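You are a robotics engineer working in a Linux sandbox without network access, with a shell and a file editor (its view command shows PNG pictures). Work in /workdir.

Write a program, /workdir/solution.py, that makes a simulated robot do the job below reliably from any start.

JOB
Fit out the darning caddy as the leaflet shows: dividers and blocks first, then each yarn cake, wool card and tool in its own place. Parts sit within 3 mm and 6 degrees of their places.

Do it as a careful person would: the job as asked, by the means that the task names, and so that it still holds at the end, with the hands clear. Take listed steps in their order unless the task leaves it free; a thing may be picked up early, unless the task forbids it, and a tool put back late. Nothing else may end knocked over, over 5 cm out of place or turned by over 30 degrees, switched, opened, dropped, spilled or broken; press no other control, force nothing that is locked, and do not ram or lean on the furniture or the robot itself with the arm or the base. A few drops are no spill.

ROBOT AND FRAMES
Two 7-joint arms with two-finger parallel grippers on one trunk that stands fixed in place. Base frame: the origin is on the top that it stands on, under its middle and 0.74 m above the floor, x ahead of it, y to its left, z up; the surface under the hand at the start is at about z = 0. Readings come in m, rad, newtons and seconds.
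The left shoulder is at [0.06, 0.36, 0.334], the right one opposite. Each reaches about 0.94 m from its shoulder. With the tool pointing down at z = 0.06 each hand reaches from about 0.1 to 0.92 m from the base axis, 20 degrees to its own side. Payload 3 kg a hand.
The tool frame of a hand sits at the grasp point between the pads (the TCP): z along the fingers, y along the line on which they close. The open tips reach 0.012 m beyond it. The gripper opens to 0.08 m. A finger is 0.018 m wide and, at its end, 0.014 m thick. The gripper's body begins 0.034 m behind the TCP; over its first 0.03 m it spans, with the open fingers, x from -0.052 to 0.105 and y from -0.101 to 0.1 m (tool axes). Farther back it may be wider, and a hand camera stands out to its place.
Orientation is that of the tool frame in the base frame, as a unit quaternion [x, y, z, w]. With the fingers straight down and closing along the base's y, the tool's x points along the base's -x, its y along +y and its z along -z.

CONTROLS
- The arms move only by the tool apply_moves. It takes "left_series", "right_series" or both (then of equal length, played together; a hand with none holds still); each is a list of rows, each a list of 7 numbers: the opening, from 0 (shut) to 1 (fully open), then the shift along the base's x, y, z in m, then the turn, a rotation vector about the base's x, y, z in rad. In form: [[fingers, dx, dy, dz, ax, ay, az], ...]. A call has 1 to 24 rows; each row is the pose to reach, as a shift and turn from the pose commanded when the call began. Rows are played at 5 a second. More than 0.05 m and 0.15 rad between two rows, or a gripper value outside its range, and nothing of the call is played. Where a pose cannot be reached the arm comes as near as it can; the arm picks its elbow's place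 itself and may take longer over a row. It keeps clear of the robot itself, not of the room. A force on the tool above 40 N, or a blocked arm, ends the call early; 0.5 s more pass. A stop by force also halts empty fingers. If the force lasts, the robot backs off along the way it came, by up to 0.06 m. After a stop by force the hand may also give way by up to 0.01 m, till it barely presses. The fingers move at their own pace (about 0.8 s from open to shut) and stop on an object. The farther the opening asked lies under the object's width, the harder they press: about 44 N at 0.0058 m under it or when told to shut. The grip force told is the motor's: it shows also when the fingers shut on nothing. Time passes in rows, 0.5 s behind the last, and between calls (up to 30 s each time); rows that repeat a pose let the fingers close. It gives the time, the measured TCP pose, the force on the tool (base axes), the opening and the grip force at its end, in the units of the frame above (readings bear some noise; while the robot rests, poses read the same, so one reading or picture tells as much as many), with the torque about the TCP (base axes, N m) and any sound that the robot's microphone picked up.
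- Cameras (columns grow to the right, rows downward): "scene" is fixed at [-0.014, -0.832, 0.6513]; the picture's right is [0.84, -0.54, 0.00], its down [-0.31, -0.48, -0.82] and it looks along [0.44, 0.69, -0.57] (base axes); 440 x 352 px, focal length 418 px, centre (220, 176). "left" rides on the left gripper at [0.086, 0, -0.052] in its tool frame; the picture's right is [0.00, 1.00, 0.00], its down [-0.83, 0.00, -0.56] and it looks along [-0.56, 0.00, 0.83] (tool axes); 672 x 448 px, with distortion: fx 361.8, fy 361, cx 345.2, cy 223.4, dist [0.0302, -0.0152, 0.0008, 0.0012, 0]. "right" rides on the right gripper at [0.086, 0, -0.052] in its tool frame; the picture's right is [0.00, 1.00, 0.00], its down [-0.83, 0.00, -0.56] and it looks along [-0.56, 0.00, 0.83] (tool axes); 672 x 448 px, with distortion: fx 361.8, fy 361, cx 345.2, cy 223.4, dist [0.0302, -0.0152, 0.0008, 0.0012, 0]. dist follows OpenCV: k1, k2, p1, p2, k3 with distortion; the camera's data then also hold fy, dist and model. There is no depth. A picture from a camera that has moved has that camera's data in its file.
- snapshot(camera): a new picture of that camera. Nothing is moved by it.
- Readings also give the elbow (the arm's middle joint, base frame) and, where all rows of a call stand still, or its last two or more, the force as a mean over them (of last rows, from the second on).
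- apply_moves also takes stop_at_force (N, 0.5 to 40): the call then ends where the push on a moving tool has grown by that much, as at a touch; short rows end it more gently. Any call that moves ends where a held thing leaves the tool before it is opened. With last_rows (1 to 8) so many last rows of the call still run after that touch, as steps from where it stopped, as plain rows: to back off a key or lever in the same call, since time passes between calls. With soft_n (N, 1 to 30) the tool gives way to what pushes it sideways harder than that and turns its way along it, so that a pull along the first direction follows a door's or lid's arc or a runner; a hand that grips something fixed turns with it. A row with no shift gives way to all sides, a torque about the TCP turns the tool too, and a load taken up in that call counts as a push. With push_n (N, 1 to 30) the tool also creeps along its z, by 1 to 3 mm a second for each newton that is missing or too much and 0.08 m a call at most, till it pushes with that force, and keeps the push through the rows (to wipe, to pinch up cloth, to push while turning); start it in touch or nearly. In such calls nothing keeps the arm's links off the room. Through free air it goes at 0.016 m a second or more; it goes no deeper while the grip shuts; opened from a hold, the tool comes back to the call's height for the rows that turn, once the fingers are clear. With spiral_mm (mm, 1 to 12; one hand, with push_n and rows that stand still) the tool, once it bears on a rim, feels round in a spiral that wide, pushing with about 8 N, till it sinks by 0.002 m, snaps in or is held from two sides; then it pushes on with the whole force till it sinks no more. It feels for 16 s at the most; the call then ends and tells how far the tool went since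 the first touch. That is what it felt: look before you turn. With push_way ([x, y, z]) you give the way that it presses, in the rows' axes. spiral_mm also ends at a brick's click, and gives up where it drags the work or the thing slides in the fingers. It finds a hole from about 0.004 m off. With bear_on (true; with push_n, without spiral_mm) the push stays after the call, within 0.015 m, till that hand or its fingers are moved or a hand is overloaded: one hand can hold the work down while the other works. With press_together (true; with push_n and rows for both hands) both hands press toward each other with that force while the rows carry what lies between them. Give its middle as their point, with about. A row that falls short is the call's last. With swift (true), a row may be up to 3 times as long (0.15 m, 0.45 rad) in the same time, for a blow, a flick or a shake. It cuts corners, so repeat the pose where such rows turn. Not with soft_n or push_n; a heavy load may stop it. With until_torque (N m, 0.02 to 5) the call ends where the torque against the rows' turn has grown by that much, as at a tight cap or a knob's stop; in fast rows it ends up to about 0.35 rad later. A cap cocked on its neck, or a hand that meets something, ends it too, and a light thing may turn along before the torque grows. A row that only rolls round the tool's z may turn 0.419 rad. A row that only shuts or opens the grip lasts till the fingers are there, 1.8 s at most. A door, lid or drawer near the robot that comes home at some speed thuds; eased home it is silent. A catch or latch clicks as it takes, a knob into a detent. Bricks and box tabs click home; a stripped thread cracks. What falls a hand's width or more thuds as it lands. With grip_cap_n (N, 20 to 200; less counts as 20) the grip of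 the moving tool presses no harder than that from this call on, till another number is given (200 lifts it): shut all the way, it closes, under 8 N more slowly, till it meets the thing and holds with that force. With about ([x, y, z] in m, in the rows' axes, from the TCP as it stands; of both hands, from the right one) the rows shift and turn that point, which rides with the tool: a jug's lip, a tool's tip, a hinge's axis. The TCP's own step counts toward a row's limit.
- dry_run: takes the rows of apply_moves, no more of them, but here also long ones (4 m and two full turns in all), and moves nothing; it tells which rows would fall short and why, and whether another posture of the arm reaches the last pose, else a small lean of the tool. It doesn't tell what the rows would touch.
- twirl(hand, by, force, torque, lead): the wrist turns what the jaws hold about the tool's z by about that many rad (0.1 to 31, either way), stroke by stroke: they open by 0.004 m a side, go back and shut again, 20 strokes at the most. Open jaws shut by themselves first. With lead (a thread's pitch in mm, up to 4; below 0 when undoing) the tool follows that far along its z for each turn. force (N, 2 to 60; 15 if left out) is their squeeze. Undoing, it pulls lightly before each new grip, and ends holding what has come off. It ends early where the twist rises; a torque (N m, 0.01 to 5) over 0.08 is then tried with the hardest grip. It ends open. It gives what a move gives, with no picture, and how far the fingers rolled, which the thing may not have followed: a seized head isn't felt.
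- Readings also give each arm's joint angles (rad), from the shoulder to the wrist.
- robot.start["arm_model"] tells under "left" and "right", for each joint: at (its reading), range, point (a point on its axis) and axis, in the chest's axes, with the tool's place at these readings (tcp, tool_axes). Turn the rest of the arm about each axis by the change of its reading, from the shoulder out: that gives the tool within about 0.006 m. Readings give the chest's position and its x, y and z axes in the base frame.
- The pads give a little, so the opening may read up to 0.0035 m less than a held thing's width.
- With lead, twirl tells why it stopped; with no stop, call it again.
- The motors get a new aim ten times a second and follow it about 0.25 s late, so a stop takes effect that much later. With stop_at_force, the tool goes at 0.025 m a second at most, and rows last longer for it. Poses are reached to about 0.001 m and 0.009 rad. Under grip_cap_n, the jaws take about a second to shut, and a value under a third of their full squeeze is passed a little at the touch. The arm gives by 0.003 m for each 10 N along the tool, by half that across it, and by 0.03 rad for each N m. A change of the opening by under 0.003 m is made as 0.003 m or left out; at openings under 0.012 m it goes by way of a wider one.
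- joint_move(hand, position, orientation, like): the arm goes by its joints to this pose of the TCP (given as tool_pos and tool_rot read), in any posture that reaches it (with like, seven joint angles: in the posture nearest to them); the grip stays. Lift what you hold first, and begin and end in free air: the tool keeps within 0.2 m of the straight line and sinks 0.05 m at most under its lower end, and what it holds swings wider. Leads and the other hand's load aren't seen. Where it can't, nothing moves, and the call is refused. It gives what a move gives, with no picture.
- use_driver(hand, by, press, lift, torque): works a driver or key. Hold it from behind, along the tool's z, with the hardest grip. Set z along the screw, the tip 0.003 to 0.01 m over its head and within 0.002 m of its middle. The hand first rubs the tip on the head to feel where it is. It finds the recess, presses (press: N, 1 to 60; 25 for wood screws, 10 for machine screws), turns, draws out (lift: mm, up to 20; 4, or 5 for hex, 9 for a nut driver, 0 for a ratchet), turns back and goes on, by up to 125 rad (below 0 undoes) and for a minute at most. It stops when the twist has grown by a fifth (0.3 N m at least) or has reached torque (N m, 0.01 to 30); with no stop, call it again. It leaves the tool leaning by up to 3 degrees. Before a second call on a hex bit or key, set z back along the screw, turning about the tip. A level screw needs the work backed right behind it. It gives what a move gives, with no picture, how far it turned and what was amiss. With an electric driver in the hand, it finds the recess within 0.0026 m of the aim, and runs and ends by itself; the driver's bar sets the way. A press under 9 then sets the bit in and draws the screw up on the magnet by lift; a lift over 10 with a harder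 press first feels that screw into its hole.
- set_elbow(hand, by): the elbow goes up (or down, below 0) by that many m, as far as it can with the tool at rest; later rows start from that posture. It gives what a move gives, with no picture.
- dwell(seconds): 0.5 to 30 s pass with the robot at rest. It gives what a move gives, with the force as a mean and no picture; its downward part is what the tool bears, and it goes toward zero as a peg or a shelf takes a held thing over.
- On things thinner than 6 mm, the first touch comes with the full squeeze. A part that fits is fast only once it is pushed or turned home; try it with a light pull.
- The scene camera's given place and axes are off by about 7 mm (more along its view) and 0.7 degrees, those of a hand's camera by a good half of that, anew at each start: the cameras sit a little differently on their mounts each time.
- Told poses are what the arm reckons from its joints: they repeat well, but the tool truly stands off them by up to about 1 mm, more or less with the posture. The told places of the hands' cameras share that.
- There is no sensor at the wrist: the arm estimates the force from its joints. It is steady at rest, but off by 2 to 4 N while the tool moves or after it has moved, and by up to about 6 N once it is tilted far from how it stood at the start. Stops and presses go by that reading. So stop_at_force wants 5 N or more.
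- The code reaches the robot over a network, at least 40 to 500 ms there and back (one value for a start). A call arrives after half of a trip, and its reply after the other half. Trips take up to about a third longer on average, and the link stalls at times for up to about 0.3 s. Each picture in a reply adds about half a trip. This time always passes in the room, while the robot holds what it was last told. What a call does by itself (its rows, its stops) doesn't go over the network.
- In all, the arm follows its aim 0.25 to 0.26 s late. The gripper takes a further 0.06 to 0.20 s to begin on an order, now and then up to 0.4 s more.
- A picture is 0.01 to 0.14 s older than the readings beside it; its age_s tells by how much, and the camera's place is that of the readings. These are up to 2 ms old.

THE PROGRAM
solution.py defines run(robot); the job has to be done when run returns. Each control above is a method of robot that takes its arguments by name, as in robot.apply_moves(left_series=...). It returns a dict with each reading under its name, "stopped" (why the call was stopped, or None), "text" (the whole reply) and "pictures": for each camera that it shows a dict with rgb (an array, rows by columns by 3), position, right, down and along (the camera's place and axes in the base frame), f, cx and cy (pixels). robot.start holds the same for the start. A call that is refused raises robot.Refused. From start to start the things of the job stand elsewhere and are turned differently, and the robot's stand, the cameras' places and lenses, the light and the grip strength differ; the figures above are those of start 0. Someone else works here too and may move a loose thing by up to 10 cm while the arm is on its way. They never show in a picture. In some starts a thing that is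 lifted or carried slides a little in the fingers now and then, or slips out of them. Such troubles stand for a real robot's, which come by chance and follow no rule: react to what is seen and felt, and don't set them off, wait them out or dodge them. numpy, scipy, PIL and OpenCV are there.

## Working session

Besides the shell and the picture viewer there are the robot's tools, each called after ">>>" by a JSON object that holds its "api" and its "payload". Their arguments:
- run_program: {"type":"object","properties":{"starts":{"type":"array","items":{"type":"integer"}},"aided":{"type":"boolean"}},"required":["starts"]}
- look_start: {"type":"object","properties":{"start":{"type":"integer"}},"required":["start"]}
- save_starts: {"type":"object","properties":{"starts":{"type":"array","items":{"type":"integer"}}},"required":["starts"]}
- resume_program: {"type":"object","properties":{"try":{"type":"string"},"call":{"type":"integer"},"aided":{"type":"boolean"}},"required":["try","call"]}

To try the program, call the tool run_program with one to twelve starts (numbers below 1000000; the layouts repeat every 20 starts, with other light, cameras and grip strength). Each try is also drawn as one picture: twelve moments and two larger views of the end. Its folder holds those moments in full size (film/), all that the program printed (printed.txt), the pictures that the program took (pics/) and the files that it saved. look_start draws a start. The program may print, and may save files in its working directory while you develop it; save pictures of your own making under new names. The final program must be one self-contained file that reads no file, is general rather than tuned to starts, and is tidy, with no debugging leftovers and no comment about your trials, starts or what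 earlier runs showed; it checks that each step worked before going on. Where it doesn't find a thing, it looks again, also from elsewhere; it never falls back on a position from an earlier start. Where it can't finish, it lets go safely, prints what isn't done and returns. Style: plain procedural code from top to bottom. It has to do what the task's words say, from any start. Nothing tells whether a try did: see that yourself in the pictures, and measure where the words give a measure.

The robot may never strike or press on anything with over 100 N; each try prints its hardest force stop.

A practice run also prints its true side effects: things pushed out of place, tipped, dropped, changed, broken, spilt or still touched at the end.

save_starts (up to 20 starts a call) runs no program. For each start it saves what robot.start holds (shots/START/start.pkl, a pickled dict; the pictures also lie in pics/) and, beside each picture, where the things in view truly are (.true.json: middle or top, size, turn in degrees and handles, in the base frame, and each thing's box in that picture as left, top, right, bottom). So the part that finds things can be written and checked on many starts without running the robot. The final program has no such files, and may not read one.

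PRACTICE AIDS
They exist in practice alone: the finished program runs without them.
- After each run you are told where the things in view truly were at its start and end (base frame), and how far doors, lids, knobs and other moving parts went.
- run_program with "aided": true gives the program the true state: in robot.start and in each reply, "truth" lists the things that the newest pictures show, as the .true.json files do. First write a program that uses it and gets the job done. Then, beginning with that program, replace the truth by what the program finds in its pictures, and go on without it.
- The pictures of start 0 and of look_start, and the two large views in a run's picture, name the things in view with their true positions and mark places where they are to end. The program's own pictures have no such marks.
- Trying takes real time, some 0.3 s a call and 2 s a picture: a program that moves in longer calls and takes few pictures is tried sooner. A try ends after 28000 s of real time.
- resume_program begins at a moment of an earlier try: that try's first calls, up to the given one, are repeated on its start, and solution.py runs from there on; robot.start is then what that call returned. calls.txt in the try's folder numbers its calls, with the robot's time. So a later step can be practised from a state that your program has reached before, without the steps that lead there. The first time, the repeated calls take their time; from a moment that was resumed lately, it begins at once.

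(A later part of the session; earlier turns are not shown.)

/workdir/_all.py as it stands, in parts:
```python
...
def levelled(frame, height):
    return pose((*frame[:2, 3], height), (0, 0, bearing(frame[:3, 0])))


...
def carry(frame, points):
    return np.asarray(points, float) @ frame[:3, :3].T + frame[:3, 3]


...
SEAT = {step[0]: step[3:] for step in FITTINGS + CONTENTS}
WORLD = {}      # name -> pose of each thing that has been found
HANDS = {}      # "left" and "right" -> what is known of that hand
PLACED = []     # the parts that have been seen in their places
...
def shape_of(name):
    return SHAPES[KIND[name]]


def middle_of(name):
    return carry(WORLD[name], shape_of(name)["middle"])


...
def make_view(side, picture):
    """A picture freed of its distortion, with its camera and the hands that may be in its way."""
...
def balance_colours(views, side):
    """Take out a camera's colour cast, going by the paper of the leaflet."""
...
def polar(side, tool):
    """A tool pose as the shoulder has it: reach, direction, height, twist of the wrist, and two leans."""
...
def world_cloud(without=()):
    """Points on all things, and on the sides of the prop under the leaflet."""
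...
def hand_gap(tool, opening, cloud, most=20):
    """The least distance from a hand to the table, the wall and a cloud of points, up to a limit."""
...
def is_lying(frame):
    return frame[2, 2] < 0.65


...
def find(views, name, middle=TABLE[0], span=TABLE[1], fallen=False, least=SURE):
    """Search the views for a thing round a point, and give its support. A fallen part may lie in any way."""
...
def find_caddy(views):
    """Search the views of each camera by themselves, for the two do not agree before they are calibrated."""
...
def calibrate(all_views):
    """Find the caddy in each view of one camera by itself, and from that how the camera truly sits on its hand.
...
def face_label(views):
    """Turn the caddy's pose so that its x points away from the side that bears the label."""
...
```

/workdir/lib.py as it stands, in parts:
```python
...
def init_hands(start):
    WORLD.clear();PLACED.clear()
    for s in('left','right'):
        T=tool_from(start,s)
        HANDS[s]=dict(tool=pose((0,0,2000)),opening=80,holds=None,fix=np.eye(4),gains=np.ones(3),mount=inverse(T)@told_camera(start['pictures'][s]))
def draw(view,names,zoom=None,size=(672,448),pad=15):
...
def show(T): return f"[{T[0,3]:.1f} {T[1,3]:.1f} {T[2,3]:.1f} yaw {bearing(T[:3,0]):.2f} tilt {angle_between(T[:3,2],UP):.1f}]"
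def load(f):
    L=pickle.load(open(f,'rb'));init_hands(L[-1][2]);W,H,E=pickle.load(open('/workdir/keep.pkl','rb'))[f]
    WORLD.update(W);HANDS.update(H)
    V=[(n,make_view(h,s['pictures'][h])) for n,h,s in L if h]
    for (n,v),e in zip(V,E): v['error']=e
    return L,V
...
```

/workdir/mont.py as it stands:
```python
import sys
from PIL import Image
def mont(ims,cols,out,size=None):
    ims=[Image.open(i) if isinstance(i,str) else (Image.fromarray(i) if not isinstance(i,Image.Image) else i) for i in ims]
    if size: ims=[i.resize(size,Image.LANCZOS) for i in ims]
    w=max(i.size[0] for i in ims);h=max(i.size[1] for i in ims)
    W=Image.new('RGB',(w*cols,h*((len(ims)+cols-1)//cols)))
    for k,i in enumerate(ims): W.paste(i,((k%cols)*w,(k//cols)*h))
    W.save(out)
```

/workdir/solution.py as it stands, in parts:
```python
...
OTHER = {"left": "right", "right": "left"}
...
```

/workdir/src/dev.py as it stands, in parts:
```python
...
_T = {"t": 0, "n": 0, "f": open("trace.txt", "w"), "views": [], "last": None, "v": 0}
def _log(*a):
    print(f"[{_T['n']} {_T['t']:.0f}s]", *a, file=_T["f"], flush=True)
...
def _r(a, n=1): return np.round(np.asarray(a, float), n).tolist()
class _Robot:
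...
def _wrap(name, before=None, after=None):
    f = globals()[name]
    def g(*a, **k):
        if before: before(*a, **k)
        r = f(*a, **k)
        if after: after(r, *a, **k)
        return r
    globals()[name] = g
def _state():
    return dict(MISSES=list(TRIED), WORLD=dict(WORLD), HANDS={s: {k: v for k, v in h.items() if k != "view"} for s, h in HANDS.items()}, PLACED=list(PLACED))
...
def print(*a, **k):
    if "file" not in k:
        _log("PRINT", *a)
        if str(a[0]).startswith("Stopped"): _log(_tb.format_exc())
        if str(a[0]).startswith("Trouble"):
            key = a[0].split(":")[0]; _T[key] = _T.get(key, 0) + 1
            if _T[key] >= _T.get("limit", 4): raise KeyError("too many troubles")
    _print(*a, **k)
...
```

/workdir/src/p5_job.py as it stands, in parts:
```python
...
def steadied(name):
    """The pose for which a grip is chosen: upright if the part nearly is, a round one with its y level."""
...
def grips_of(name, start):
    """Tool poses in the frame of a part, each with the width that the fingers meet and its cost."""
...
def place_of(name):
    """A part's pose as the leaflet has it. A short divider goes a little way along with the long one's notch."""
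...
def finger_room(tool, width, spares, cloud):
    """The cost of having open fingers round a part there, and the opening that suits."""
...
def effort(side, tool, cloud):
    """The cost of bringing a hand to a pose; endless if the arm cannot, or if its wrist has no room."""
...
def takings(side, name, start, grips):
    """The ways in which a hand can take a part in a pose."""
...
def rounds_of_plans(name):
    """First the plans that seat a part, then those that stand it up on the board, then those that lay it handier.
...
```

```bash
cd /workdir && awk 'NR>=255 && NR<=345' runs/051_start245/calls.txt | awk '{printf "%s:%s:%s  ", $1,$2,$4} END{print ""}'; ls runs/051_start245/pics/*.png | xargs -n1 basename | tr '\n' ' ' | cut -c1-2600; echo; cat lib.py | head -80; cat src/dev.py 2>/dev/null | head -80; ls; ls src
```

```text
255:442.6:snapshot  256:444.9:apply_moves  257:446.6:dwell  258:446.7:snapshot  259:451.9:apply_moves  260:453.6:apply_moves  261:455.6:joint_move  262:457.9:apply_moves  263:459.5:dwell  264:459.6:snapshot  265:462.5:apply_moves  266:464.1:dwell  267:464.2:snapshot  268:467.4:apply_moves  269:469.0:dwell  270:469.1:snapshot  271:471.4:apply_moves  272:473.1:dwell  273:473.2:snapshot  274:478.4:apply_moves  275:480.4:apply_moves  276:482.6:apply_moves  277:484.2:dwell  278:484.3:snapshot  279:514.5:dry_run  280:516.8:apply_moves  281:518.4:dwell  282:518.5:snapshot  283:518.7:dry_run  284:522.2:apply_moves  285:523.9:dwell  286:524.0:snapshot  287:524.2:dry_run  288:528.7:apply_moves  289:530.3:dwell  290:530.5:snapshot  291:565.5:apply_moves  292:567.5:apply_moves  293:567.7:dry_run  294:567.8:dry_run  295:569.1:apply_moves  296:570.3:apply_moves  297:570.4:dry_run  298:570.5:dry_run  299:603.4:apply_moves  300:605.0:dwell  301:605.1:snapshot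  302:608.0:apply_moves  303:609.6:dwell  304:609.9:snapshot  305:612.2:apply_moves  306:613.8:dwell  307:613.9:snapshot  308:616.2:apply_moves  309:617.8:dwell  310:618.0:snapshot  311:621.0:apply_moves  312:622.6:dwell  313:622.8:snapshot  314:625.9:apply_moves  315:627.5:dwell  316:627.8:snapshot  317:630.3:apply_moves  318:631.9:dwell  319:632.0:snapshot  320:637.2:apply_moves  321:639.2:apply_moves  322:641.5:apply_moves  323:643.1:dwell  324:643.2:snapshot  325:673.4:dry_run  326:675.6:apply_moves  327:677.2:dwell  328:677.4:snapshot  329:677.6:dry_run  330:681.0:apply_moves  331:682.7:dwell  332:682.8:snapshot  333:683.0:dry_run  334:687.5:apply_moves  335:689.1:dwell  336:689.2:snapshot  337:724.3:apply_moves  338:726.3:apply_moves  339:726.5:dry_run  340:726.6:dry_run  341:727.8:apply_moves  342:729.1:apply_moves  343:729.2:dry_run  344:729.4:dry_run  345:762.2:apply_moves  
000_left.png 000_right.png 000_scene.png 006_left.png 010_left.png 014_left.png 018_right.png 025_right.png 029_right.png 034_right.png 039_right.png 044_right.png 049_right.png 058_left.png 063_left.png 068_left.png 073_left.png 078_right.png 083_right.png 088_right.png 098_right.png 106_right.png 108_right.png 114_right.png 115_left.png 119_right.png 120_left.png 124_right.png 125_left.png 131_right.png 132_left.png 140_right.png 148_right.png 150_right.png 156_right.png 157_left.png 161_right.png 162_left.png 166_right.png 167_left.png 170_right.png 171_left.png 174_right.png 175_left.png 178_right.png 179_left.png 186_right.png 187_left.png 192_right.png 200_right.png 202_right.png 206_right.png 207_left.png 212_right.png 213_left.png 216_right.png 217_left.png 220_right.png 221_left.png 228_right.png 229_left.png 237_right.png 244_right.png 246_right.png 252_right.png 253_left.png 257_right.png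 258_left.png 261_right.png 262_left.png 270_right.png 271_left.png 279_right.png 288_left.png 292_left.png 295_left.png 301_left.png 305_right.png 308_right.png 311_right.png 316_right.png 321_right.png 325_right.png 329_right.png 342_left.png 345_left.png 348_left.png 351_left.png 354_right.png 357_right.png 360_right.png 366_right.png 371_right.png 375_right.png 379_right.png 392_left.png 395_left.png 398_left.png 401_left.png 404_right.png 407_right.png 410_right.png 415_right.png 420_right.png 424_right.png 428_right.png 440_left.png 443_left.png 447_left.png 450_left.png 453_right.png 456_right.png 459_right.png 464_right.png 469_right.png 473_right.png 477_right.png 489_left.png 492_left.png 495_left.png 498_left.png 502_right.png 505_right.png 508_right.png 513_right.png 517_right.png 522_right.png 526_right.png 538_left.png 541_left.png 544_left.png 547_left.png 550_right.png 553_right.png 556_right.png 561_right.png 566_right.png 570_right.png 574_right.png 586_left.png 589_left.png 592_left.png 595_left.png 598_right.png 601_right.png 604_right.png 609_right.png 614_right.png 618_right.png 622_right.png 634_left.png 637_left.png 640_left.png 643_left.png 646_right.png 649_right.png 652_right.png 657_right.png 661_right.png 665_right.png 670_right.png 681_left.png 684_left.png 687_left.png 691_left.png 694_right.png 697_right.png 700_right.png 705_right.png 709_right.png 713_right.png 717_right.png 

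import glob,pickle,time,sys
_src=''.join(open(f).read() for f in sorted(glob.glob('/workdir/src/p[0-9]_*.py')))
open('/workdir/_all.py','w').write(_src)
exec(compile(_src,'/workdir/_all.py','exec'))
from mont import mont
np.set_printoptions(precision=2,suppress=True,linewidth=200)
def tool_from(r,s):
    T=pose(1000*np.array(r[s+'_tool_pos']));T[:3,:3]=Rotation.from_quat(r[s+'_tool_rot']).as_matrix();return T
def init_hands(start):
    WORLD.clear();PLACED.clear()
    for s in('left','right'):
        T=tool_from(start,s)
        HANDS[s]=dict(tool=pose((0,0,2000)),opening=80,holds=None,fix=np.eye(4),gains=np.ones(3),mount=inverse(T)@told_camera(start['pictures'][s]))
def draw(view,names,zoom=None,size=(672,448),pad=15):
    pts=[(n,seen_edges(view,n)) for n in names if n in WORLD];pts=[s['pixels'] for n,s in pts if s]
    im=np.clip(view['rgb'],0,255).astype(np.uint8)
    lo=np.zeros(2,int);hi=np.array(im.shape[1::-1])
    if zoom:
        z=[seen_edges(view,n) for n in zoom if n in WORLD];z=[s['pixels'] for s in z if s]
        if z:
            z=np.vstack(z);c=(z.min(0)+z.max(0))/2;h=np.ptp(z,axis=0)/2+pad;h=np.array(size)*max(h/size);h=h/max(1,max(2*h/hi))
            c=np.clip(c,h,hi-h);lo=np.maximum(c-h,0).astype(int);hi=(c+h).astype(int)
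    c=im[lo[1]:hi[1],lo[0]:hi[0]];k=np.array(size)/c.shape[1::-1]
    im=cv2.resize(c,size,interpolation=cv2.INTER_CUBIC)
    for p in pts:
        for a in (p-lo+0.5)*k-0.5:
            cv2.circle(im,(int(round(a[0])),int(round(a[1]))),1 if k[0]>2.5 else 0,(0,255,0),-1)
    return im[::-1,::-1].copy()
def show(T): return f"[{T[0,3]:.1f} {T[1,3]:.1f} {T[2,3]:.1f} yaw {bearing(T[:3,0]):.2f} tilt {angle_between(T[:3,2],UP):.1f}]"
def load(f):
    L=pickle.load(open(f,'rb'));init_hands(L[-1][2]);W,H,E=pickle.load(open('/workdir/keep.pkl','rb'))[f]
    WORLD.update(W);HANDS.update(H)
    V=[(n,make_view(h,s['pictures'][h])) for n,h,s in L if h]
    for (n,v),e in zip(V,E): v['error']=e
    return L,V
def plane_pic(view,origin,u,w,size,res):
    """picture in the plane origin+u*col*res+w*row*res"""
    P=np.vstack([np.column_stack([np.array(u)*res,np.array(w)*res,origin]),[0,0,1]])
    H=view['lens']@inverse(camera_of(view))[:3]@P
    return np.clip(cv2.warpPerspective(view['rgb'],H,size,flags=cv2.INTER_CUBIC|cv2.WARP_INVERSE_MAP),0,255).astype(np.uint8)
def stream(run):
    f=open(f'/workdir/runs/{run}/views.pkl','rb');V={};M=[]
    while True:
        try: o=pickle.load(f)
        except Exception: break
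        if 'jpg' in o: V[o['id']]=o
        else: M.append(o)
    return V,M
def setstate(s):
    WORLD.clear();WORLD.update(s['WORLD']);HANDS.clear();HANDS.update({k:dict(v) for k,v in s['HANDS'].items()});PLACED[:]=s['PLACED']
def unpack(o,err=None):
    return {**o,'rgb':cv2.imdecode(o['jpg'],1).astype(np.float32),'colours':{},'error':np.eye(4) if err is None else err}
def at_mark(V,M,vid):
    m=next(m for m in M if m['ids'] and vid in m['ids']);setstate(m)
    return m,[unpack(V[i],m['errors'].get(i)) for i in m['ids']]


# ================= development wrapper
import pickle as _pk, time as _time, traceback as _tb, os as _os
_T = {"t": 0, "n": 0, "f": open("trace.txt", "w"), "views": [], "last": None, "v": 0}
def _log(*a):
    print(f"[{_T['n']} {_T['t']:.0f}s]", *a, file=_T["f"], flush=True)
def _show(T): return f"[{T[0,3]:.1f} {T[1,3]:.1f} {T[2,3]:.1f} yaw {bearing(T[:3,0]):.1f} tilt {angle_between(T[:3,2],UP):.1f}]"
def _r(a, n=1): return np.round(np.asarray(a, float), n).tolist()
class _Robot:
    def __init__(s, r): s._r = r; s.start = r.start; s.Refused = r.Refused
    def __getattr__(s, k):
        f = getattr(s._r, k)
        def g(**kw):
            r = f(**kw); _T["n"] += 1
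            if "t" in r: _T["t"] = r["t"]
            ex = " | ".join(l for l in r["text"].split("\n") if not l.startswith(("left_", "right_", "chest", "head pan", "t:", "left joints", "right joints")) and "so far" not in l)
            if k != "snapshot" and ex.strip() and (k != "dry_run" or "fall short" in ex): _log("  reply", k, ex[:260])
            if "truth" in r: _T["truth"] = r["truth"]
            return r
        return g
def _wrap(name, before=None, after=None):
    f = globals()[name]
    def g(*a, **k):
        if before: before(*a, **k)
        r = f(*a, **k)
        if after: after(r, *a, **k)
        return r
    globals()[name] = g
def _state():
    return dict(MISSES=list(TRIED), WORLD=dict(WORLD), HANDS={s: {k: v for k, v in h.items() if k != "view"} for s, h in HANDS.items()}, PLACED=list(PLACED))
_take_view = take_view
def take_view(robot, side):
    v = _take_view(robot, side); v["id"] = _T["v"]; _T["v"] += 1; v["call"] = _T["n"]; _T["views"].append(v)
    _T["views"] = _T["views"][-(22 if _T["v"] < 23 else 3):]
    _pk.dump({**{k: v[k] for k in ("side", "lens", "told", "hands", "id", "call")}, "jpg": cv2.imencode(".jpg", v["rgb"].round().astype(np.uint8), [1, 98, cv2.IMWRITE_JPEG_SAMPLING_FACTOR, cv2.IMWRITE_JPEG_SAMPLING_FACTOR_444])[1], "before": _state()}, _T["vf"])
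    return v
def _mark(tag, ids=None):
    vs = [v for v in _T["views"] if ids is None or v["id"] in ids]
    _pk.dump({"tag": tag, "ids": ids, "errors": {v["id"]: v["error"] for v in vs}, "call": _T["n"], **_state()}, _T["vf"]); _T["vf"].flush()
_T["vf"] = open("views.pkl", "wb")
def _a_measure(r, robot, side, name, *a, **k):
    o = foot_offsets(name); h = HANDS[side]; ids = [_T["v"] - 2, _T["v"] - 1]
    _log(f"  meas v{ids[0]} s={r:.2f} dx={o[:,0].mean():.2f} dy={_r(o[[0,3],1],2)} z={_r(o[[0,3],2])} tilt={tilt_of(name):.1f} F={_r(h['force'])} lag={_r(h['tool'][:3,3]-h['aim'][:3,3])} op={h['opening']:.1f} cad={_r(WORLD['caddy'][:3,3])},{bearing(WORLD['caddy'][:3,0]):.2f}" + (f" gr={_r(inverse(h['grasp'])[:3,3])}" if h["holds"] else ""))
    _mark("measure " + name, ids)
_wrap("measure", after=_a_measure)
_wrap("choose_plan", after=lambda p, robot, name: _log("PLAN", name, _show(WORLD[name]), p["side"], f"cost {p['cost']:.1f} open {p['opening']} rel {p['release']} drop {p['drop']} final {p['final']} grip {_r(p['grip'][:3,3])} pitch {angle_between(p['grip'][:3,2],-UP):.0f} take {_r(polar(p['side'], steadied(name) @ p['grip']),0)} leave {_r(polar(p['side'], p['goal'] @ p['grip']),0)}"))
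_wrap("find", after=lambda r, views, name, *a, **k: _log("  find", name, bool(r), _show(WORLD[name]) if r else "", f"{support(views, name):.2f}" if r else "", "v", views[0].get("id") if views else None, len(views)))
_wrap("still_there", after=lambda r, view, name: (_log("  still", name, r, _show(WORLD[name]), f"v{view['id']} s={support([view], name):.2f}"), _mark("still " + name, [view["id"]])))
_wrap("survey", after=lambda r, robot: (_mark("survey"), _log("fix", [_r([*h["fix"][:3, 3], *turn_of(h["fix"])], 2) for h in HANDS.values()], _show(WORLD["caddy"]))))
_wrap("take", after=lambda r, robot, name, plan, target: _log("  took op", HANDS[plan["side"]]["opening"]))
_wrap("wiggle", before=lambda robot, side, name, size: _log("  wiggle", size))
_wrap("sink", after=lambda r, robot, side, name, height: _log("  sunk", r, height, _r(foot_offsets(name)[:, 2].mean()), "F", _r(HANDS[side]["force"])))
_wrap("rim_height", after=lambda r, name, *a: _log("  rim", r))
_wrap("post_watcher", after=lambda r, robot, view, name: _log("  watcher", _r(HANDS[OTHER[view["side"]]]["tool"][:3, 3], 0), _r(polar(OTHER[view["side"]], HANDS[OTHER[view["side"]]]["tool"])[3:], 0)))
_wrap("fit_part", before=lambda robot, name: (_pk.dump(_state(), open(f"state_{_T['n']}.pkl", "wb")), _log("PART", name)), after=lambda r, robot, name: _log("DONE" if r else "FAILED", name, f"cpu {_time.process_time():.0f}"))
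_settle = settle
def settle(views, name, plays, *a):
    f = WORLD[name]; _settle(views, name, plays, *a); d = inverse(f) @ WORLD[name]
    if plays == SLIDING_PLAYS: _log(f"  grasp v{views[0]['id']} s={support(views, name):.2f} moved {_r(d[:3,3])} {_r(turn_of(d))}")
    if len(views) == 1: _mark("grasp " + name, [views[0]["id"]])
_print = print
def print(*a, **k):
    if "file" not in k:
        _log("PRINT", *a)
        if str(a[0]).startswith("Stopped"): _log(_tb.format_exc())
        if str(a[0]).startswith("Trouble"):
            key = a[0].split(":")[0]; _T[key] = _T.get(key, 0) + 1
            if _T[key] >= _T.get("limit", 4): raise KeyError("too many troubles")
    _print(*a, **k)
_run = run
def run(robot):
    try:
        _run(_Robot(robot))
    except Exception:
        _log(_tb.format_exc()); _print(_tb.format_exc()[-300:])
    _mark("end"); _log("END cpu", round(_time.process_time()), "MB", __import__("resource").getrusage(0).ru_maxrss // 1024)

def _truth_near(name):
    ts = [t for t in _T.get("truth", []) if isinstance(t, dict) and KIND[name].split()[-1] in t["name"].replace("hook", "tool").replace("pick", "tool")]
__pycache__
_all.py
build.py
c1.py
c2.py
c3.py
c4.py
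c5.py
c6.py
c7.py
cakes.pkl
cal4.pkl
cal4b.pkl
collect.py
drop.py
ds.py
e1.py
e2.py
ed.py
exlib.txt
far.py
fin.py
first5.py
j1.py
keep.pkl
late.py
lib.py
lim2.py
m1.py
m2.py
m3.py
m4.py
m5.py
meas.py
mont.py
o1.txt
o2.txt
one.py
pics
runs
shift.py
shots
solution.py
src
src_bak1
src_bak2
src_bak3
src_bak4
src_bak5
src_bak6
start0
sv.py
t1.py
t10.py
t11.py
t12.py
t13.py
t2.py
t3.py
t4.py
t5.py
t6.py
t7.py
t8.py
t9.py
tr.py
v
dev.py
p1_shapes.py
p2_vision.py
p3_motion.py
p4_survey.py
p5_job.py
```

```bash
cd /workdir && python3 - <<'E'
import cv2,numpy as np
d='runs/051_start245/pics/'
ims=[cv2.imread(d+n+'.png')[::-1,::-1] for n in ('270_right','271_left','279_right','321_right','325_right','329_right')]
cv2.imwrite('v/a.png',np.vstack([np.hstack(ims[:2]),np.hstack(ims[2:4]),np.hstack(ims[4:])]))
E
sed -n 205,258p runs/051_start245/calls.txt | awk '{printf "%s:%s:%s  ", $1,$2,$4} END{print ""}'; cat build.py; cat ed.py
```

```text
205:358.8:apply_moves  206:361.0:apply_moves  207:362.7:apply_moves  208:364.5:apply_moves  209:367.4:apply_moves  210:369.0:dwell  211:369.1:snapshot  212:370.9:apply_moves  213:371.0:snapshot  214:371.4:dry_run  215:376.4:apply_moves  216:380.1:apply_moves  217:381.7:dwell  218:381.8:snapshot  219:382.0:snapshot  220:384.2:apply_moves  221:386.1:apply_moves  222:387.3:dwell  223:387.4:snapshot  224:387.6:snapshot  225:390.4:apply_moves  226:391.5:dwell  227:391.6:snapshot  228:391.8:snapshot  229:397.4:apply_moves  230:398.2:apply_moves  231:399.6:apply_moves  232:401.5:apply_moves  233:402.7:apply_moves  234:404.3:dwell  235:404.4:snapshot  236:404.6:snapshot  237:410.6:apply_moves  238:414.2:apply_moves  239:414.4:dry_run  240:414.5:dry_run  241:417.7:apply_moves  242:418.7:apply_moves  243:418.9:snapshot  244:420.1:apply_moves  245:422.3:apply_moves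  246:424.2:apply_moves  247:426.2:apply_moves  248:431.9:apply_moves  249:433.1:apply_moves  250:436.1:apply_moves  251:437.8:dwell  252:437.9:snapshot  253:440.8:apply_moves  254:442.5:dwell  255:442.6:snapshot  256:444.9:apply_moves  257:446.6:dwell  258:446.7:snapshot  
import glob,sys,base64,zlib
src=''.join(open(f).read() for f in sorted(glob.glob('/workdir/src/p[0-9]_*.py')))
if len(sys.argv)<2 or sys.argv[1]!='final':
    src+=open('/workdir/src/dev.py').read()
    for extra in sys.argv[1:]:
        if extra.endswith('.pkl'):
            b=base64.b64encode(zlib.compress(open(extra,'rb').read())).decode()
            src+=f"""
import base64 as _b, zlib as _z
def survey(robot):
    s = _pk.loads(_z.decompress(_b.b64decode("{b}")))
    WORLD.update(s["WORLD"]); HANDS.update(s["HANDS"]); PLACED[:] = s["PLACED"]
_RI = _Robot.__init__
def _init(s, r):
    _RI(s, r); s.start = dict(r.dwell(seconds=0.5)); s.start["pictures"] = dict.fromkeys(OTHER, dict(position=[0,0,0], right=[1,0,0], down=[0,1,0], along=[0,0,1]))
    _T["n"] = {int(extra.split('_')[-1][:-4])+1}
_Robot.__init__ = _init
_fp = fit_part
def fit_part(robot, name): return name in PLACED or _fp(robot, name)
"""
        else: src+=open(extra).read()
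compile(src,'solution.py','exec')
open('/workdir/solution.py','w').write(src);print(len(src.split('\n')),'lines')
p1,p2,p3,p4,p5=['/workdir/src/'+n for n in('p1_shapes.py','p2_vision.py','p3_motion.py','p4_survey.py','p5_job.py')]
dev='/workdir/src/dev.py'
def sub(f,a,b):
    s=open(f).read(); assert s.count(a)==1,(f,a,s.count(a)); open(f,'w').write(s.replace(a,b))
def refn(f,name,new):
    """replace a top-level function"""
    import re
    s=open(f).read(); i=s.index(f'def {name}('); m=re.search(r'\n\n\n(?=\S)',s[i:]); j=i+m.start()+1 if m else len(s)
    open(f,'w').write(s[:i]+new.strip('\n')+'\n'+s[j:])
```

View /workdir/v/a.png

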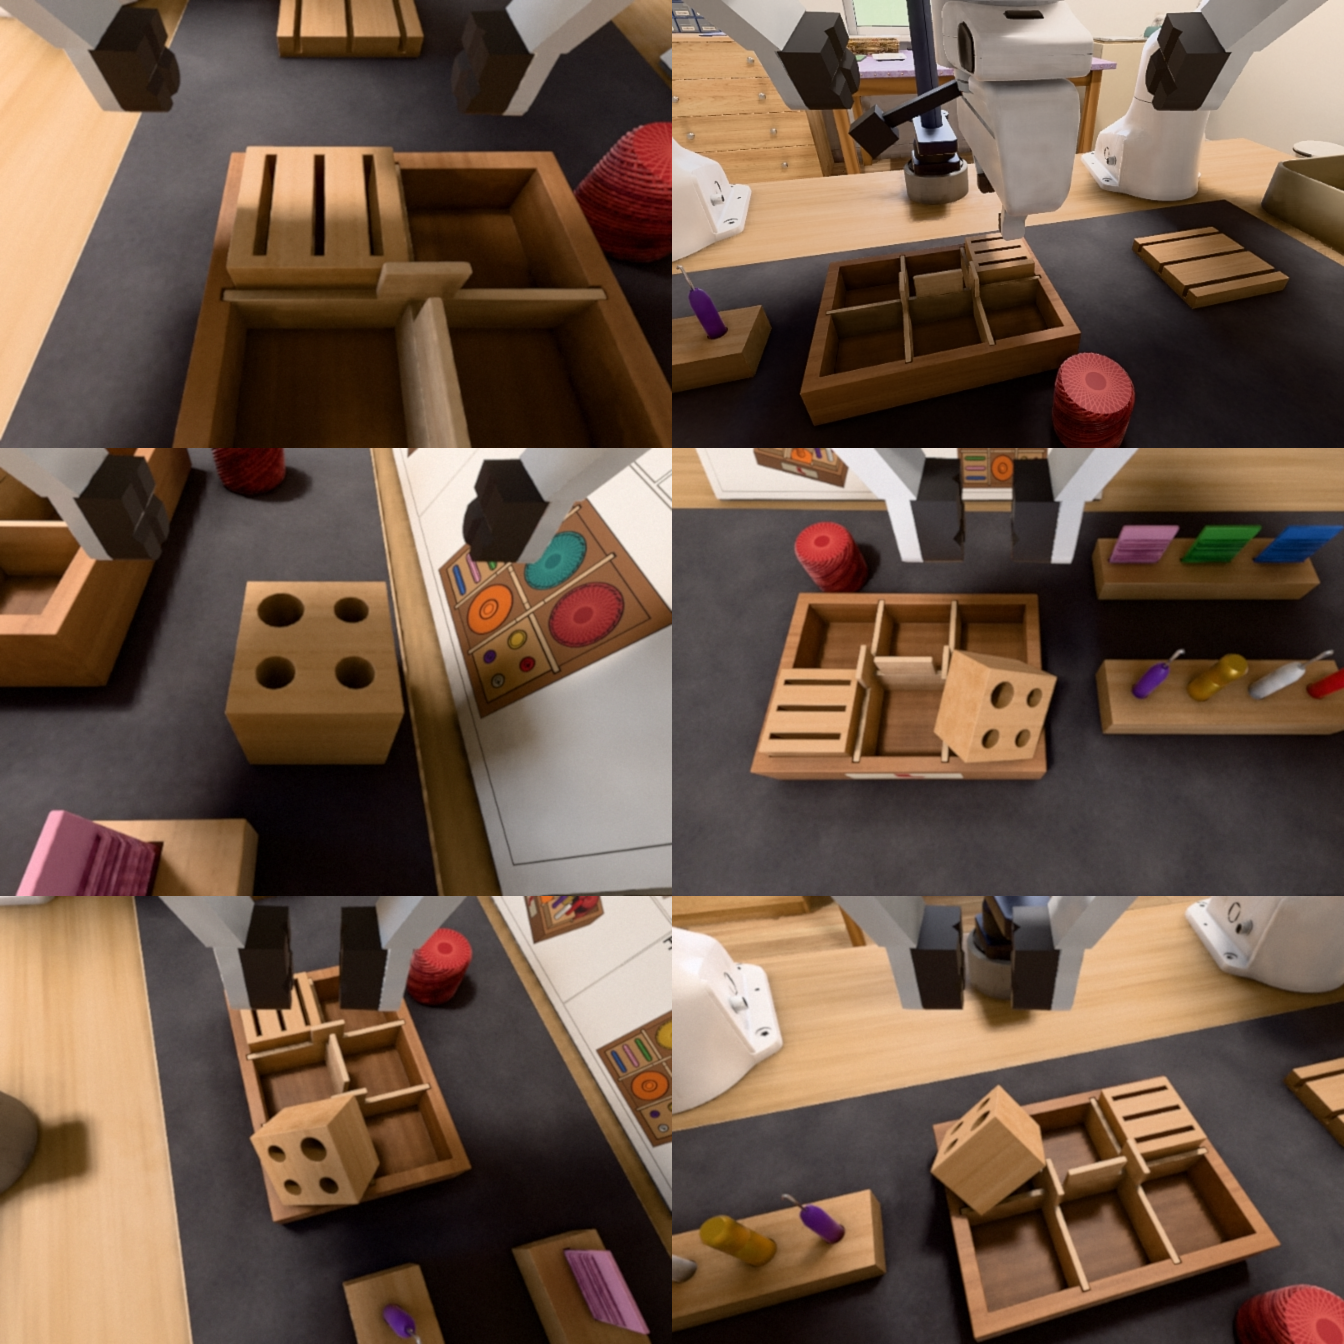

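```bash
cd /workdir && cat runs/051_start245/pics/321_right.json; echo; cat > r245.py <<'E'
from lib import *
import json
d='/workdir/runs/051_start245/pics/'
def pic(n):
    j=json.load(open(d+n+'.json')); j['rgb']=cv2.imread(d+n+'.png')[...,::-1].copy(); return j
S=pickle.load(open(glob.glob('shots/*/start.pkl')[0],'rb'))
init_hands(S)
def view(n,op=80):
    s=n.split('_')[1]; HANDS[s]['opening']=op; return make_view(s,pic(n))
wide=[view(n) for n in '006_left 010_left 014_left 018_right 025_right 029_right'.split()]
near=[view(n) for n in '034_right 039_right 044_right 049_right 058_left 063_left 068_left 073_left'.split()]
t=time.time()
print(find_caddy(wide),show(WORLD['caddy']))
find(wide, "leaflet", (680, 0), (200, 450))
for side in HANDS: calibrate([v for v in wide+near if v['side']==side])
find(wide, "leaflet", (680, 0), (200, 450))
for side in HANDS: balance_colours(wide + near, side)
face_label(near)
for name in ("board", "card stand", "tool stand"): find(wide,name)
WORLD["board"] = levelled(WORLD["board"], 0)
find(wide, "basket", (400, 650), (200, 200))
for name in ("slotted block", "drilled block", "rack"): find(wide + near, name)
for name in SEAT:
    if name not in WORLD and 'divider' not in name: find(wide,name)
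for n in ("long divider","left short divider","right short divider","slotted block"):
    WORLD[n]=place_of(n); PLACED.append(n)
WORLD.pop('drilled block')
close=[view(n,14) for n in '321_right 325_right 329_right'.split()]
print(find(close,'drilled block',(273,-93),(50,50),fallen=True,least=0.5))
for n in WORLD: print(n,show(WORLD[n]))
print(middle_of('drilled block'),WORLD['drilled block'],time.time()-t)
pickle.dump((dict(WORLD),{k:dict(v) for k,v in HANDS.items()},list(PLACED)),open('s245.pkl','wb'))
cv2.imwrite('v/a.png',np.hstack([draw(v,['drilled block'],['drilled block'],(448,336),25)[...,::-1] for v in close]))
E
python3 r245.py
```

```text
{"position": [0.191, -0.0922, 0.3017], "right": [-0.0004, 1.0, 0.0019], "down": [0.9116, -0.0004, 0.4111], "along": [0.4111, 0.0019, -0.9116], "f": 361.8, "cx": 345.2, "cy": 223.4, "fy": 361.0, "dist": [0.0302, -0.0152, 0.0008, 0.0012, 0], "model": "radial", "age_s": 0.031}
0.9406343285714837 [303.5 -33.0 12.3 yaw -0.16 tilt 0.2]
0.9038933172174122
caddy [307.0 -29.6 9.1 yaw -0.02 tilt 0.1]
leaflet [535.5 -0.2 1.9 yaw 0.96 tilt 55.0]
board [334.8 -30.6 0.0 yaw 0.17 tilt 0.0]
card stand [427.0 -285.1 8.5 yaw -0.03 tilt 0.0]
tool stand [296.6 -270.2 9.8 yaw 0.05 tilt 0.0]
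basket [325.3 582.5 -0.0 yaw 0.15 tilt 0.0]
slotted block [275.0 30.4 17.1 yaw -0.02 tilt 0.1]
rack [289.9 259.1 9.3 yaw 0.05 tilt 0.0]
teal cake [401.0 397.1 9.0 yaw -0.58 tilt 0.0]
red cake [423.0 52.6 9.0 yaw -155.22 tilt 0.0]
yellow cake [501.0 345.8 9.0 yaw 44.89 tilt 0.0]
mushroom [336.1 -492.5 4.1 yaw -82.44 tilt 20.7]
blue card [425.4 -353.6 13.0 yaw -89.06 tilt 1.2]
pink card [425.3 -218.7 13.0 yaw 90.18 tilt 1.1]
green card [425.5 -285.2 13.3 yaw -89.53 tilt 1.6]
latch hook [297.1 -292.0 13.1 yaw 0.09 tilt 0.8]
crochet hook [297.0 -203.6 13.1 yaw 0.07 tilt 0.6]
loom pick [295.9 -335.9 12.9 yaw -0.45 tilt 1.0]
needle case [296.1 -246.2 13.0 yaw -0.02 tilt 0.8]
long divider [307.0 -29.6 17.1 yaw 89.98 tilt 0.1]
left short divider [307.0 0.4 17.1 yaw -0.02 tilt 0.1]
right short divider [307.0 -59.6 17.1 yaw -0.02 tilt 0.1]
drilled block [288.3 -80.2 53.8 yaw -17.60 tilt 53.9]
[275.5  -92.57  66.75] [[  0.8   -0.16  -0.58 288.25]
 [ -0.25   0.79  -0.56 -80.19]
 [  0.54   0.6    0.59  53.78]
 [  0.     0.     0.     1.  ]] 118.62652111053467
```

```bash
cd /workdir && cat > q245.py <<'E'
from lib import *
W,H,P=pickle.load(open('s245.pkl','rb')); WORLD.update(W);HANDS.update(H);PLACED[:]=P
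name='drilled block'; start=steadied(name); print(is_lying(start))
gr=grips_of(name,start); print(len(gr))
cloud=world_cloud([name]); own=carry(start,shape_of(name)['cloud'])
import collections
for side in HANDS:
    c=collections.Counter()
    for grip,width,gc in gr:
        t=start@grip
        e=effort(side,t,cloud); g=hand_gap(t,width+7,own); r=finger_room(t,width,(24,14,7),cloud)
        c[(width,e<np.inf,g>0.3,r[0]<np.inf)]+=1
    print(side,dict(c))
    T=list(takings(side,name,start,gr))
    for k in T: print(side,k['width'],round(k['cost'],1),polar(side,start@k['grip']),(start@k['grip'])[:3,2])
t=time.time()
for pl in rounds_of_plans(name):
    print(len(pl),time.time()-t)
    for p in pl[:3]: print(p['side'],p['cost'],polar(p['side'],p['start']@p['grip']),polar(p['side'],p['goal']@p['grip']))
E
python3 q245.py
```

```text
True
164
left {(54, np.True_, np.True_, np.True_): 7, (54, np.True_, np.True_, False): 65, (58, False, np.True_, np.True_): 14, (58, False, np.True_, False): 26, (58, np.True_, np.True_, np.True_): 9, (58, np.True_, np.True_, False): 32, (54, np.True_, np.False_, False): 8, (58, False, np.False_, False): 2, (58, np.True_, np.False_, False): 1}
left 54 4.4 [513.82 -65.36  85.46 106.86  39.82 -36.29] [ 0.58  0.56 -0.59]
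left 54 3.7 [513.86 -65.36  85.53 108.71  39.09 -32.13] [ 0.51  0.58 -0.63]
left 54 3.4 [513.72 -65.36  85.33 138.12  40.58  40.08] [-0.8   0.25 -0.54]
left 54 5.1 [513.71 -65.36  85.31 104.95  40.66 -40.41] [ 0.65  0.54 -0.54]
left 54 4.3 [513.82 -65.36  85.46 -73.14 -39.82  36.29] [ 0.58  0.56 -0.59]
left 54 5.1 [513.71 -65.36  85.31 -75.05 -40.66  40.41] [ 0.65  0.54 -0.54]
left 54 3.6 [513.86 -65.36  85.53 -71.29 -39.09  32.13] [ 0.51  0.58 -0.63]
left 58 4.9 [496.32 -65.89  85.25  17.39  36.29  39.82] [ 0.58  0.56 -0.59]
left 58 2.6 [497.07 -65.79  83.53   4.78  33.01   4.76] [ 0.54 -0.07 -0.84]
left 58 2.8 [496.84 -65.82  84.06   6.3   33.13   9.19] [ 0.56  0.01 -0.83]
left 58 3.2 [496.64 -65.84  84.51   7.82  33.32  13.61] [ 0.58  0.09 -0.81]
left 58 3.5 [496.49 -65.86  84.87   9.35  33.6   18.03] [ 0.59  0.18 -0.79]
left 58 3.9 [496.37 -65.88  85.13  10.9   33.96  22.43] [ 0.6   0.26 -0.76]
left 58 4.2 [496.3  -65.89  85.31  12.47  34.4   26.81] [ 0.6   0.34 -0.72]
left 58 4.5 [496.27 -65.89  85.38  14.07  34.94  31.18] [ 0.6   0.42 -0.68]
left 58 4.7 [496.28 -65.89  85.36  15.71  35.56  35.51] [ 0.59  0.49 -0.64]
right {(54, False, np.True_, np.True_): 6, (54, False, np.True_, False): 30, (54, np.True_, np.True_, False): 35, (54, np.True_, np.True_, np.True_): 1, (58, False, np.True_, np.True_): 14, (58, np.True_, np.True_, np.True_): 9, (58, np.True_, np.True_, False): 41, (58, False, np.True_, False): 17, (54, False, np.False_, False): 2, (54, np.True_, np.False_, False): 6, (58, np.True_, np.False_, False): 2, (58, False, np.False_, False): 1}
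right 54 1.8 [331.56  49.75  85.33 -66.99  40.58  40.08] [-0.8   0.25 -0.54]
right 58 8.1 [335.52  52.66  84.06 -22.18 -33.13  -9.19] [ 0.56  0.01 -0.83]
right 58 6.5 [335.64  52.6   83.53 -23.61 -33.01  -4.76] [ 0.54 -0.07 -0.84]
right 58 1.9 [335.25  52.79  85.29 -34.34 -34.33  26.18] [ 0.3  -0.61 -0.73]
right 58 1.6 [335.23  52.8   85.38 -35.94 -34.85  30.55] [ 0.25 -0.68 -0.69]
right 58 1.6 [335.23  52.8   85.37 -37.57 -35.47  34.89] [ 0.21 -0.73 -0.65]
right 58 1.8 [335.25  52.79  85.27 -39.23 -36.18  39.2 ] [ 0.16 -0.79 -0.6 ]
right 58 2.1 [335.3   52.77  85.08 -40.95 -37.    43.47] [ 0.11 -0.83 -0.54]
right 58 8.0 [335.64  52.6   83.53 156.39  33.01   4.76] [ 0.54 -0.07 -0.84]
right 58 8.4 [335.52  52.66  84.06 157.82  33.13   9.19] [ 0.56  0.01 -0.83]
1124 5.647336721420288
left 3.0661611775502307 [496.84 -65.82  84.06   6.3   33.13   9.19] [426.57 -24.13  48.54 -80.87  -0.   -35.  ]
left 3.0923052309938868 [497.07 -65.79  83.53   4.78  33.01   4.76] [426.3  -24.18  48.09 -80.82  -0.   -40.  ]
left 3.092642337144809 [496.84 -65.82  84.06   6.3   33.13   9.19] [414.95 -23.97  48.54 -21.03  -0.   -35.  ]
112 59.22724986076355
right 2.484504079748528 [335.23  52.8   85.38 -35.94 -34.85  30.55] [523.72  38.52  48.8    6.48   0.   -10.  ]
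right 2.486725356142424 [335.23  52.8   85.37 -37.57 -35.47  34.89] [523.73  38.52  48.8    6.48   0.    -5.  ]
right 2.5778977499403295 [335.23  52.8   85.38 -35.94 -34.85  30.55] [518.04  39.38  48.8  -24.38   0.   -10.  ]
```

View /workdir/v/a.png

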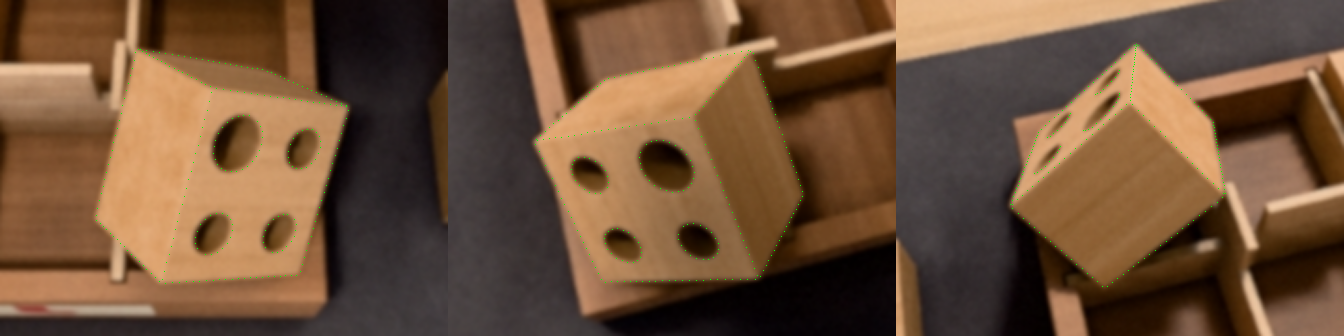

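```bash
cd /workdir && cp solution.py final_051.py && cp -r src src_bak7 && cat > mkres.py <<'E'
import sys,pickle,base64,zlib
W,H,P=pickle.load(open(sys.argv[1],'rb'))
W.pop('drilled block')
H={s:{k:h[k] for k in('fix','gains','mount')} for s,h in H.items()}
b=base64.b64encode(zlib.compress(pickle.dumps((W,H,P)))).decode()
open('x_res.txt','w').write(f'''
import base64 as _b, zlib as _z
def survey(robot):
    W,H,P = _pk.loads(_z.decompress(_b.b64decode("{b}")))
    WORLD.update(W); PLACED[:] = P
    for s in H: HANDS[s].update(H[s], fingers=max(12.5,HANDS[s]["opening"]))
_RI = _Robot.__init__
def _init(s, r):
    _RI(s, r); s.start = dict(r.dwell(seconds=0.5)); s.start["pictures"] = dict.fromkeys(OTHER, dict(position=[0,0,0], right=[1,0,0], down=[0,1,0], along=[0,0,1]))
_Robot.__init__ = _init
_fp = fit_part
def fit_part(robot, name): return name in PLACED or (name == "drilled block" and _fp(robot, name))
_wrap("choose_plan", before=lambda robot, name: _pk.dump(_state(), open(f"plan_{{_T['n']}}.pkl", "wb")))
_wrap("plans_for", after=lambda r, name, goals, final: _log("  plans", len(r), len(goals), final))
_wrap("without_flaw", after=lambda r, robot, plans: _log("  flaw", len(plans), len(r), plans[0]["side"], _r(polar(plans[0]["side"], plans[0]["start"] @ plans[0]["grip"]),0), _r(polar(plans[0]["side"], plans[0]["goal"] @ plans[0]["grip"]),0)))
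_T["limit"] = {sys.argv[2]}
''')
E
python3 mkres.py s245.pkl 1 && python3 build.py x_res.txt
```

```text
2238 lines
```

>>> {"api": "resume_program", "payload": {"try": "051_start245", "call": 249}}

```text
start 245: the program ran to its end; ended at 866 s after 166 calls; force stops 0; side effects: none; picture: runs/052_start245/film.png
truly, at the start (base frame, m): long divider middle [0.328, 0.26, 0.039], turned -90.0 degrees; short divider middle [0.29, 0.26, 0.038], turned -90.0 degrees; short divider middle [0.252, 0.26, 0.038], turned -90.0 degrees; yarn cake middle [0.501, 0.347, 0.033], turned 156.0 degrees; yarn cake middle [0.401, 0.398, 0.033], turned -17.0 degrees; yarn cake middle [0.423, 0.054, 0.033], turned 108.0 degrees; slotted block middle [0.455, -0.04, 0.031], turned 86.0 degrees; drilled block middle [0.472, -0.135, 0.031], turned 0.0 degrees; small darning mushroom middle [0.336, -0.506, 0.044], turned 40.0 degrees; darning wool card middle [0.423, -0.351, 0.044], turned -90.0 degrees; darning wool card middle [0.423, -0.219, 0.044], turned -90.0 degrees; darning wool card middle [0.423, -0.285, 0.044], turned -90.0 degrees; short loom pick middle [0.295, -0.336, 0.058], turned -90.0 degrees; short crochet hook middle [0.295, -0.204, 0.058], turned -90.0 degrees; latch hook middle [0.295, -0.292, 0.058], turned -90.0 degrees; needle case middle [0.295, -0.248, 0.05], turned -90.0 degrees
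truly, at the end (base frame, m): long divider middle [0.305, -0.03, 0.043], turned -90.0 degrees; short divider middle [0.305, 0.0, 0.042], turned 180.0 degrees; short divider middle [0.305, -0.06, 0.042], turned 180.0 degrees; yarn cake middle [0.423, 0.054, 0.033], turned 108.0 degrees; slotted block middle [0.273, 0.03, 0.039], turned 90.0 degrees; drilled block middle [0.273, -0.091, 0.039], turned -90.0 degrees; small darning mushroom middle [0.336, -0.506, 0.044], turned 40.0 degrees; darning wool card middle [0.423, -0.351, 0.044], turned -90.0 degrees; darning wool card middle [0.423, -0.219, 0.044], turned -90.0 degrees; darning wool card middle [0.423, -0.285, 0.044], turned -90.0 degrees; short loom pick middle [0.295, -0.336, 0.058], turned -90.0 degrees; short crochet hook middle [0.295, -0.204, 0.058], turned -90.0 degrees; latch hook middle [0.295, -0.292, 0.058], turned -90.0 degrees; needle case middle [0.295, -0.248, 0.05], turned -90.0 degrees
Not done: teal cake, red cake, yellow cake, mushroom, blue card, pink card, green card, latch hook, crochet hook, loom pick, needle case.
```

```bash
cd /workdir; ls runs/052_start245; cut -c1-260 runs/052_start245/trace.txt | grep -v "meas\|grasp\|watcher" | head -70
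```

```text
calls.txt
film
film.png
pics
plan_117.pkl
plan_41.pkl
plan_82.pkl
printed.txt
solution.py
state_0.pkl
state_117.pkl
state_41.pkl
state_82.pkl
trace.txt
views.pkl
[0 0s] PART drilled block
[29 485s]   find caddy True [304.9 -30.3 9.8 yaw -0.0 tilt 0.1] 0.70 v 0 8
[29 485s]   find drilled block True [315.8 -528.8 19.6 yaw 178.3 tilt 87.6] 0.33 v 0 8
[29 485s]   find drilled block True [287.9 -79.9 53.2 yaw -17.4 tilt 54.0] 0.78 v 0 8
[41 531s]   find drilled block True [288.1 -80.2 53.4 yaw -17.7 tilt 54.0] 0.91 v 8 3
[41 531s] NOTE confirm drilled block True [275.0, -93.0, 66.0] tilt 54 
[41 531s] NOTE again drilled block True [275.0, -93.0, 66.0] tilt 54 
[41 531s]   plans 518 108 False
[44 568s]   reply dry_run left hand would fall short: row 4, 5, 6, 7, 8, 9, 10, 11, 12 (row 4: the arm would meet the other arm; short by 0.038 m and 0.14 rad; no clear posture reaches the last pose from here; it does with the tool turned by [-0.192, 0.175, 0.
[44 568s]   flaw 518 262 left [514.0, -65.0, 85.0, -71.0, -39.0, 32.0] [409.0, -24.0, 51.0, 9.0, 0.0, -5.0]
[45 568s]   reply dry_run left hand would fall short: row 4, 5, 6, 7, 8, 9, 10, 11, 12 (row 4: the arm would meet the other arm; short by 0.043 m and 0.035 rad; no clear posture reaches the last pose from here; it does with the tool turned by [-0.192, 0.175, 0
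[45 568s]   flaw 262 0 left [514.0, -65.0, 85.0, 109.0, 39.0, -32.0] [431.0, -26.0, 51.0, 11.0, 0.0, 5.0]
[45 568s] NOTE both [[-0.4, -0.5, -0.4], [-0.4, -0.5, -0.3]]
[47 571s]   joints [[-0.4, -0.5, -0.4], [-0.4, -0.5, -0.3]]
[48 571s]   reply dry_run left hand would fall short: row 4, 5, 6, 7, 8, 9, 10, 11, 12 (row 4: the arm would meet the other arm; short by 0.038 m and 0.14 rad; no clear posture reaches the last pose from here; it does with the tool turned by [-0.192, 0.175, 0.
[48 571s]   flaw 518 262 left [514.0, -65.0, 85.0, -71.0, -39.0, 32.0] [409.0, -24.0, 51.0, 9.0, 0.0, -5.0]
[49 571s]   reply dry_run left hand would fall short: row 4, 5, 6, 7, 8, 9, 10, 11, 12 (row 4: the arm would meet the other arm; short by 0.043 m and 0.035 rad; no clear posture reaches the last pose from here; it does with the tool turned by [-0.192, 0.175, 0
[49 571s]   flaw 262 0 left [514.0, -65.0, 85.0, 109.0, 39.0, -32.0] [431.0, -26.0, 51.0, 11.0, 0.0, 5.0]
[49 571s]   plans 33 60 False
[51 571s]   flaw 33 33 right [331.0, 50.0, 85.0, -67.0, 41.0, 40.0] [523.0, 38.0, 51.0, 7.0, 0.0, -0.0]
[51 571s] PLAN drilled block [288.1 -80.2 53.4 yaw -17.7 tilt 54.0] right cost 2.7 open 78.0 rel 68.0 drop 0 final False grip [12.7, -0.0, 41.8] pitch 90 take [331.0, 50.0, 85.0, -67.0, 41.0, 40.0] leave [523.0, 38.0, 51.0, 7.0, 0.0, -0.0]
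[55 611s]   still drilled block True [287.6 -79.5 54.2 yaw -17.5 tilt 54.1] v11 s=0.90
[58 616s]   shut 54.1 [-2.4, 0.5, 0.6]
[59 618s]   took op 54.1
[66 634s]   reply apply_moves stopped in row 3 (right hand): the force on the tool changed by as much as was asked; the commanded pose now lies on the row's line, as far along as the tool got
[82 658s]   find drilled block True [470.2 6.1 38.1 yaw 136.2 tilt 90.0] 0.85 v 13 3
[82 658s] NOTE confirm drilled block True [470.0, -16.0, 38.0] tilt 90 
[82 658s]   plans 46 96 False
[84 658s]   flaw 46 46 right [532.0, 39.0, 57.0, 5.0, -0.0, -35.0] [588.0, 59.0, 37.0, 46.0, 0.0, 55.0]
[84 658s] PLAN drilled block [470.2 6.1 38.1 yaw 136.2 tilt 90.0] right cost 1.6 open 78.0 rel 68.0 drop 0 final False grip [19.0, -0.0, 28.0] pitch 55 take [532.0, 39.0, 57.0, 5.0, -0.0, -35.0] leave [588.0, 59.0, 37.0, 46.0, 0.0, 55.0]
[87 694s]   still drilled block True [470.0 6.9 38.7 yaw 163.2 tilt 89.9] v16 s=0.78
[90 700s]   shut 54.5 [-1.6, -0.8, 0.1]
[91 702s]   took op 54.5
[98 719s]   reply apply_moves stopped in row 4 (right hand): the force on the tool changed by as much as was asked; the commanded pose now lies on the row's line, as far along as the tool got
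[117 753s]   find drilled block True [376.5 133.2 9.0 yaw 149.4 tilt 0.0] 0.94 v 18 3
[117 753s] NOTE confirm drilled block True [376.0, 133.0, 31.0] tilt 0 
[117 753s]   plans 45 1 True
[119 753s]   flaw 45 45 left [389.0, -36.0, 53.0, 50.0, 0.0, 0.0] [498.0, -65.0, 62.0, -70.0, -0.0, 0.0]
[119 753s] PLAN drilled block [376.5 133.2 9.0 yaw 149.4 tilt 0.0] left cost 1.4 open 78.0 rel 68.0 drop 0 final True grip [0.0, 0.0, 44.0] pitch 0 take [389.0, -36.0, 53.0, 50.0, 0.0, 0.0] leave [498.0, -65.0, 62.0, -70.0, -0.0, 0.0]
[123 790s]   still drilled block True [376.4 133.1 9.2 yaw 149.4 tilt 0.0] v21 s=0.94
[126 795s]   shut 54.1 [0.3, 0.3, -0.1]
[127 797s]   took op 54.1
[127 797s]   rim 49
[127 797s]   rim 54
[131 806s]   caddy check 0.78
[154 840s]   sunk True 0 -0.1 F [0.5, -0.3, 2.5]
[160 846s] DONE drilled block cpu 415
[161 850s] NOTE both [[0.6, 0.1, 0.6], [1.1, 0.2, -0.5]]
[165 866s]   joints [[-0.6, -0.5, -0.2], [-0.2, -0.6, -0.5]]
[165 866s] PRINT Not done: teal cake, red cake, yellow cake, mushroom, blue card, pink card, green card, latch hook, crochet hook, loom pick, needle case.
[165 866s] END cpu 415 MB 295
```

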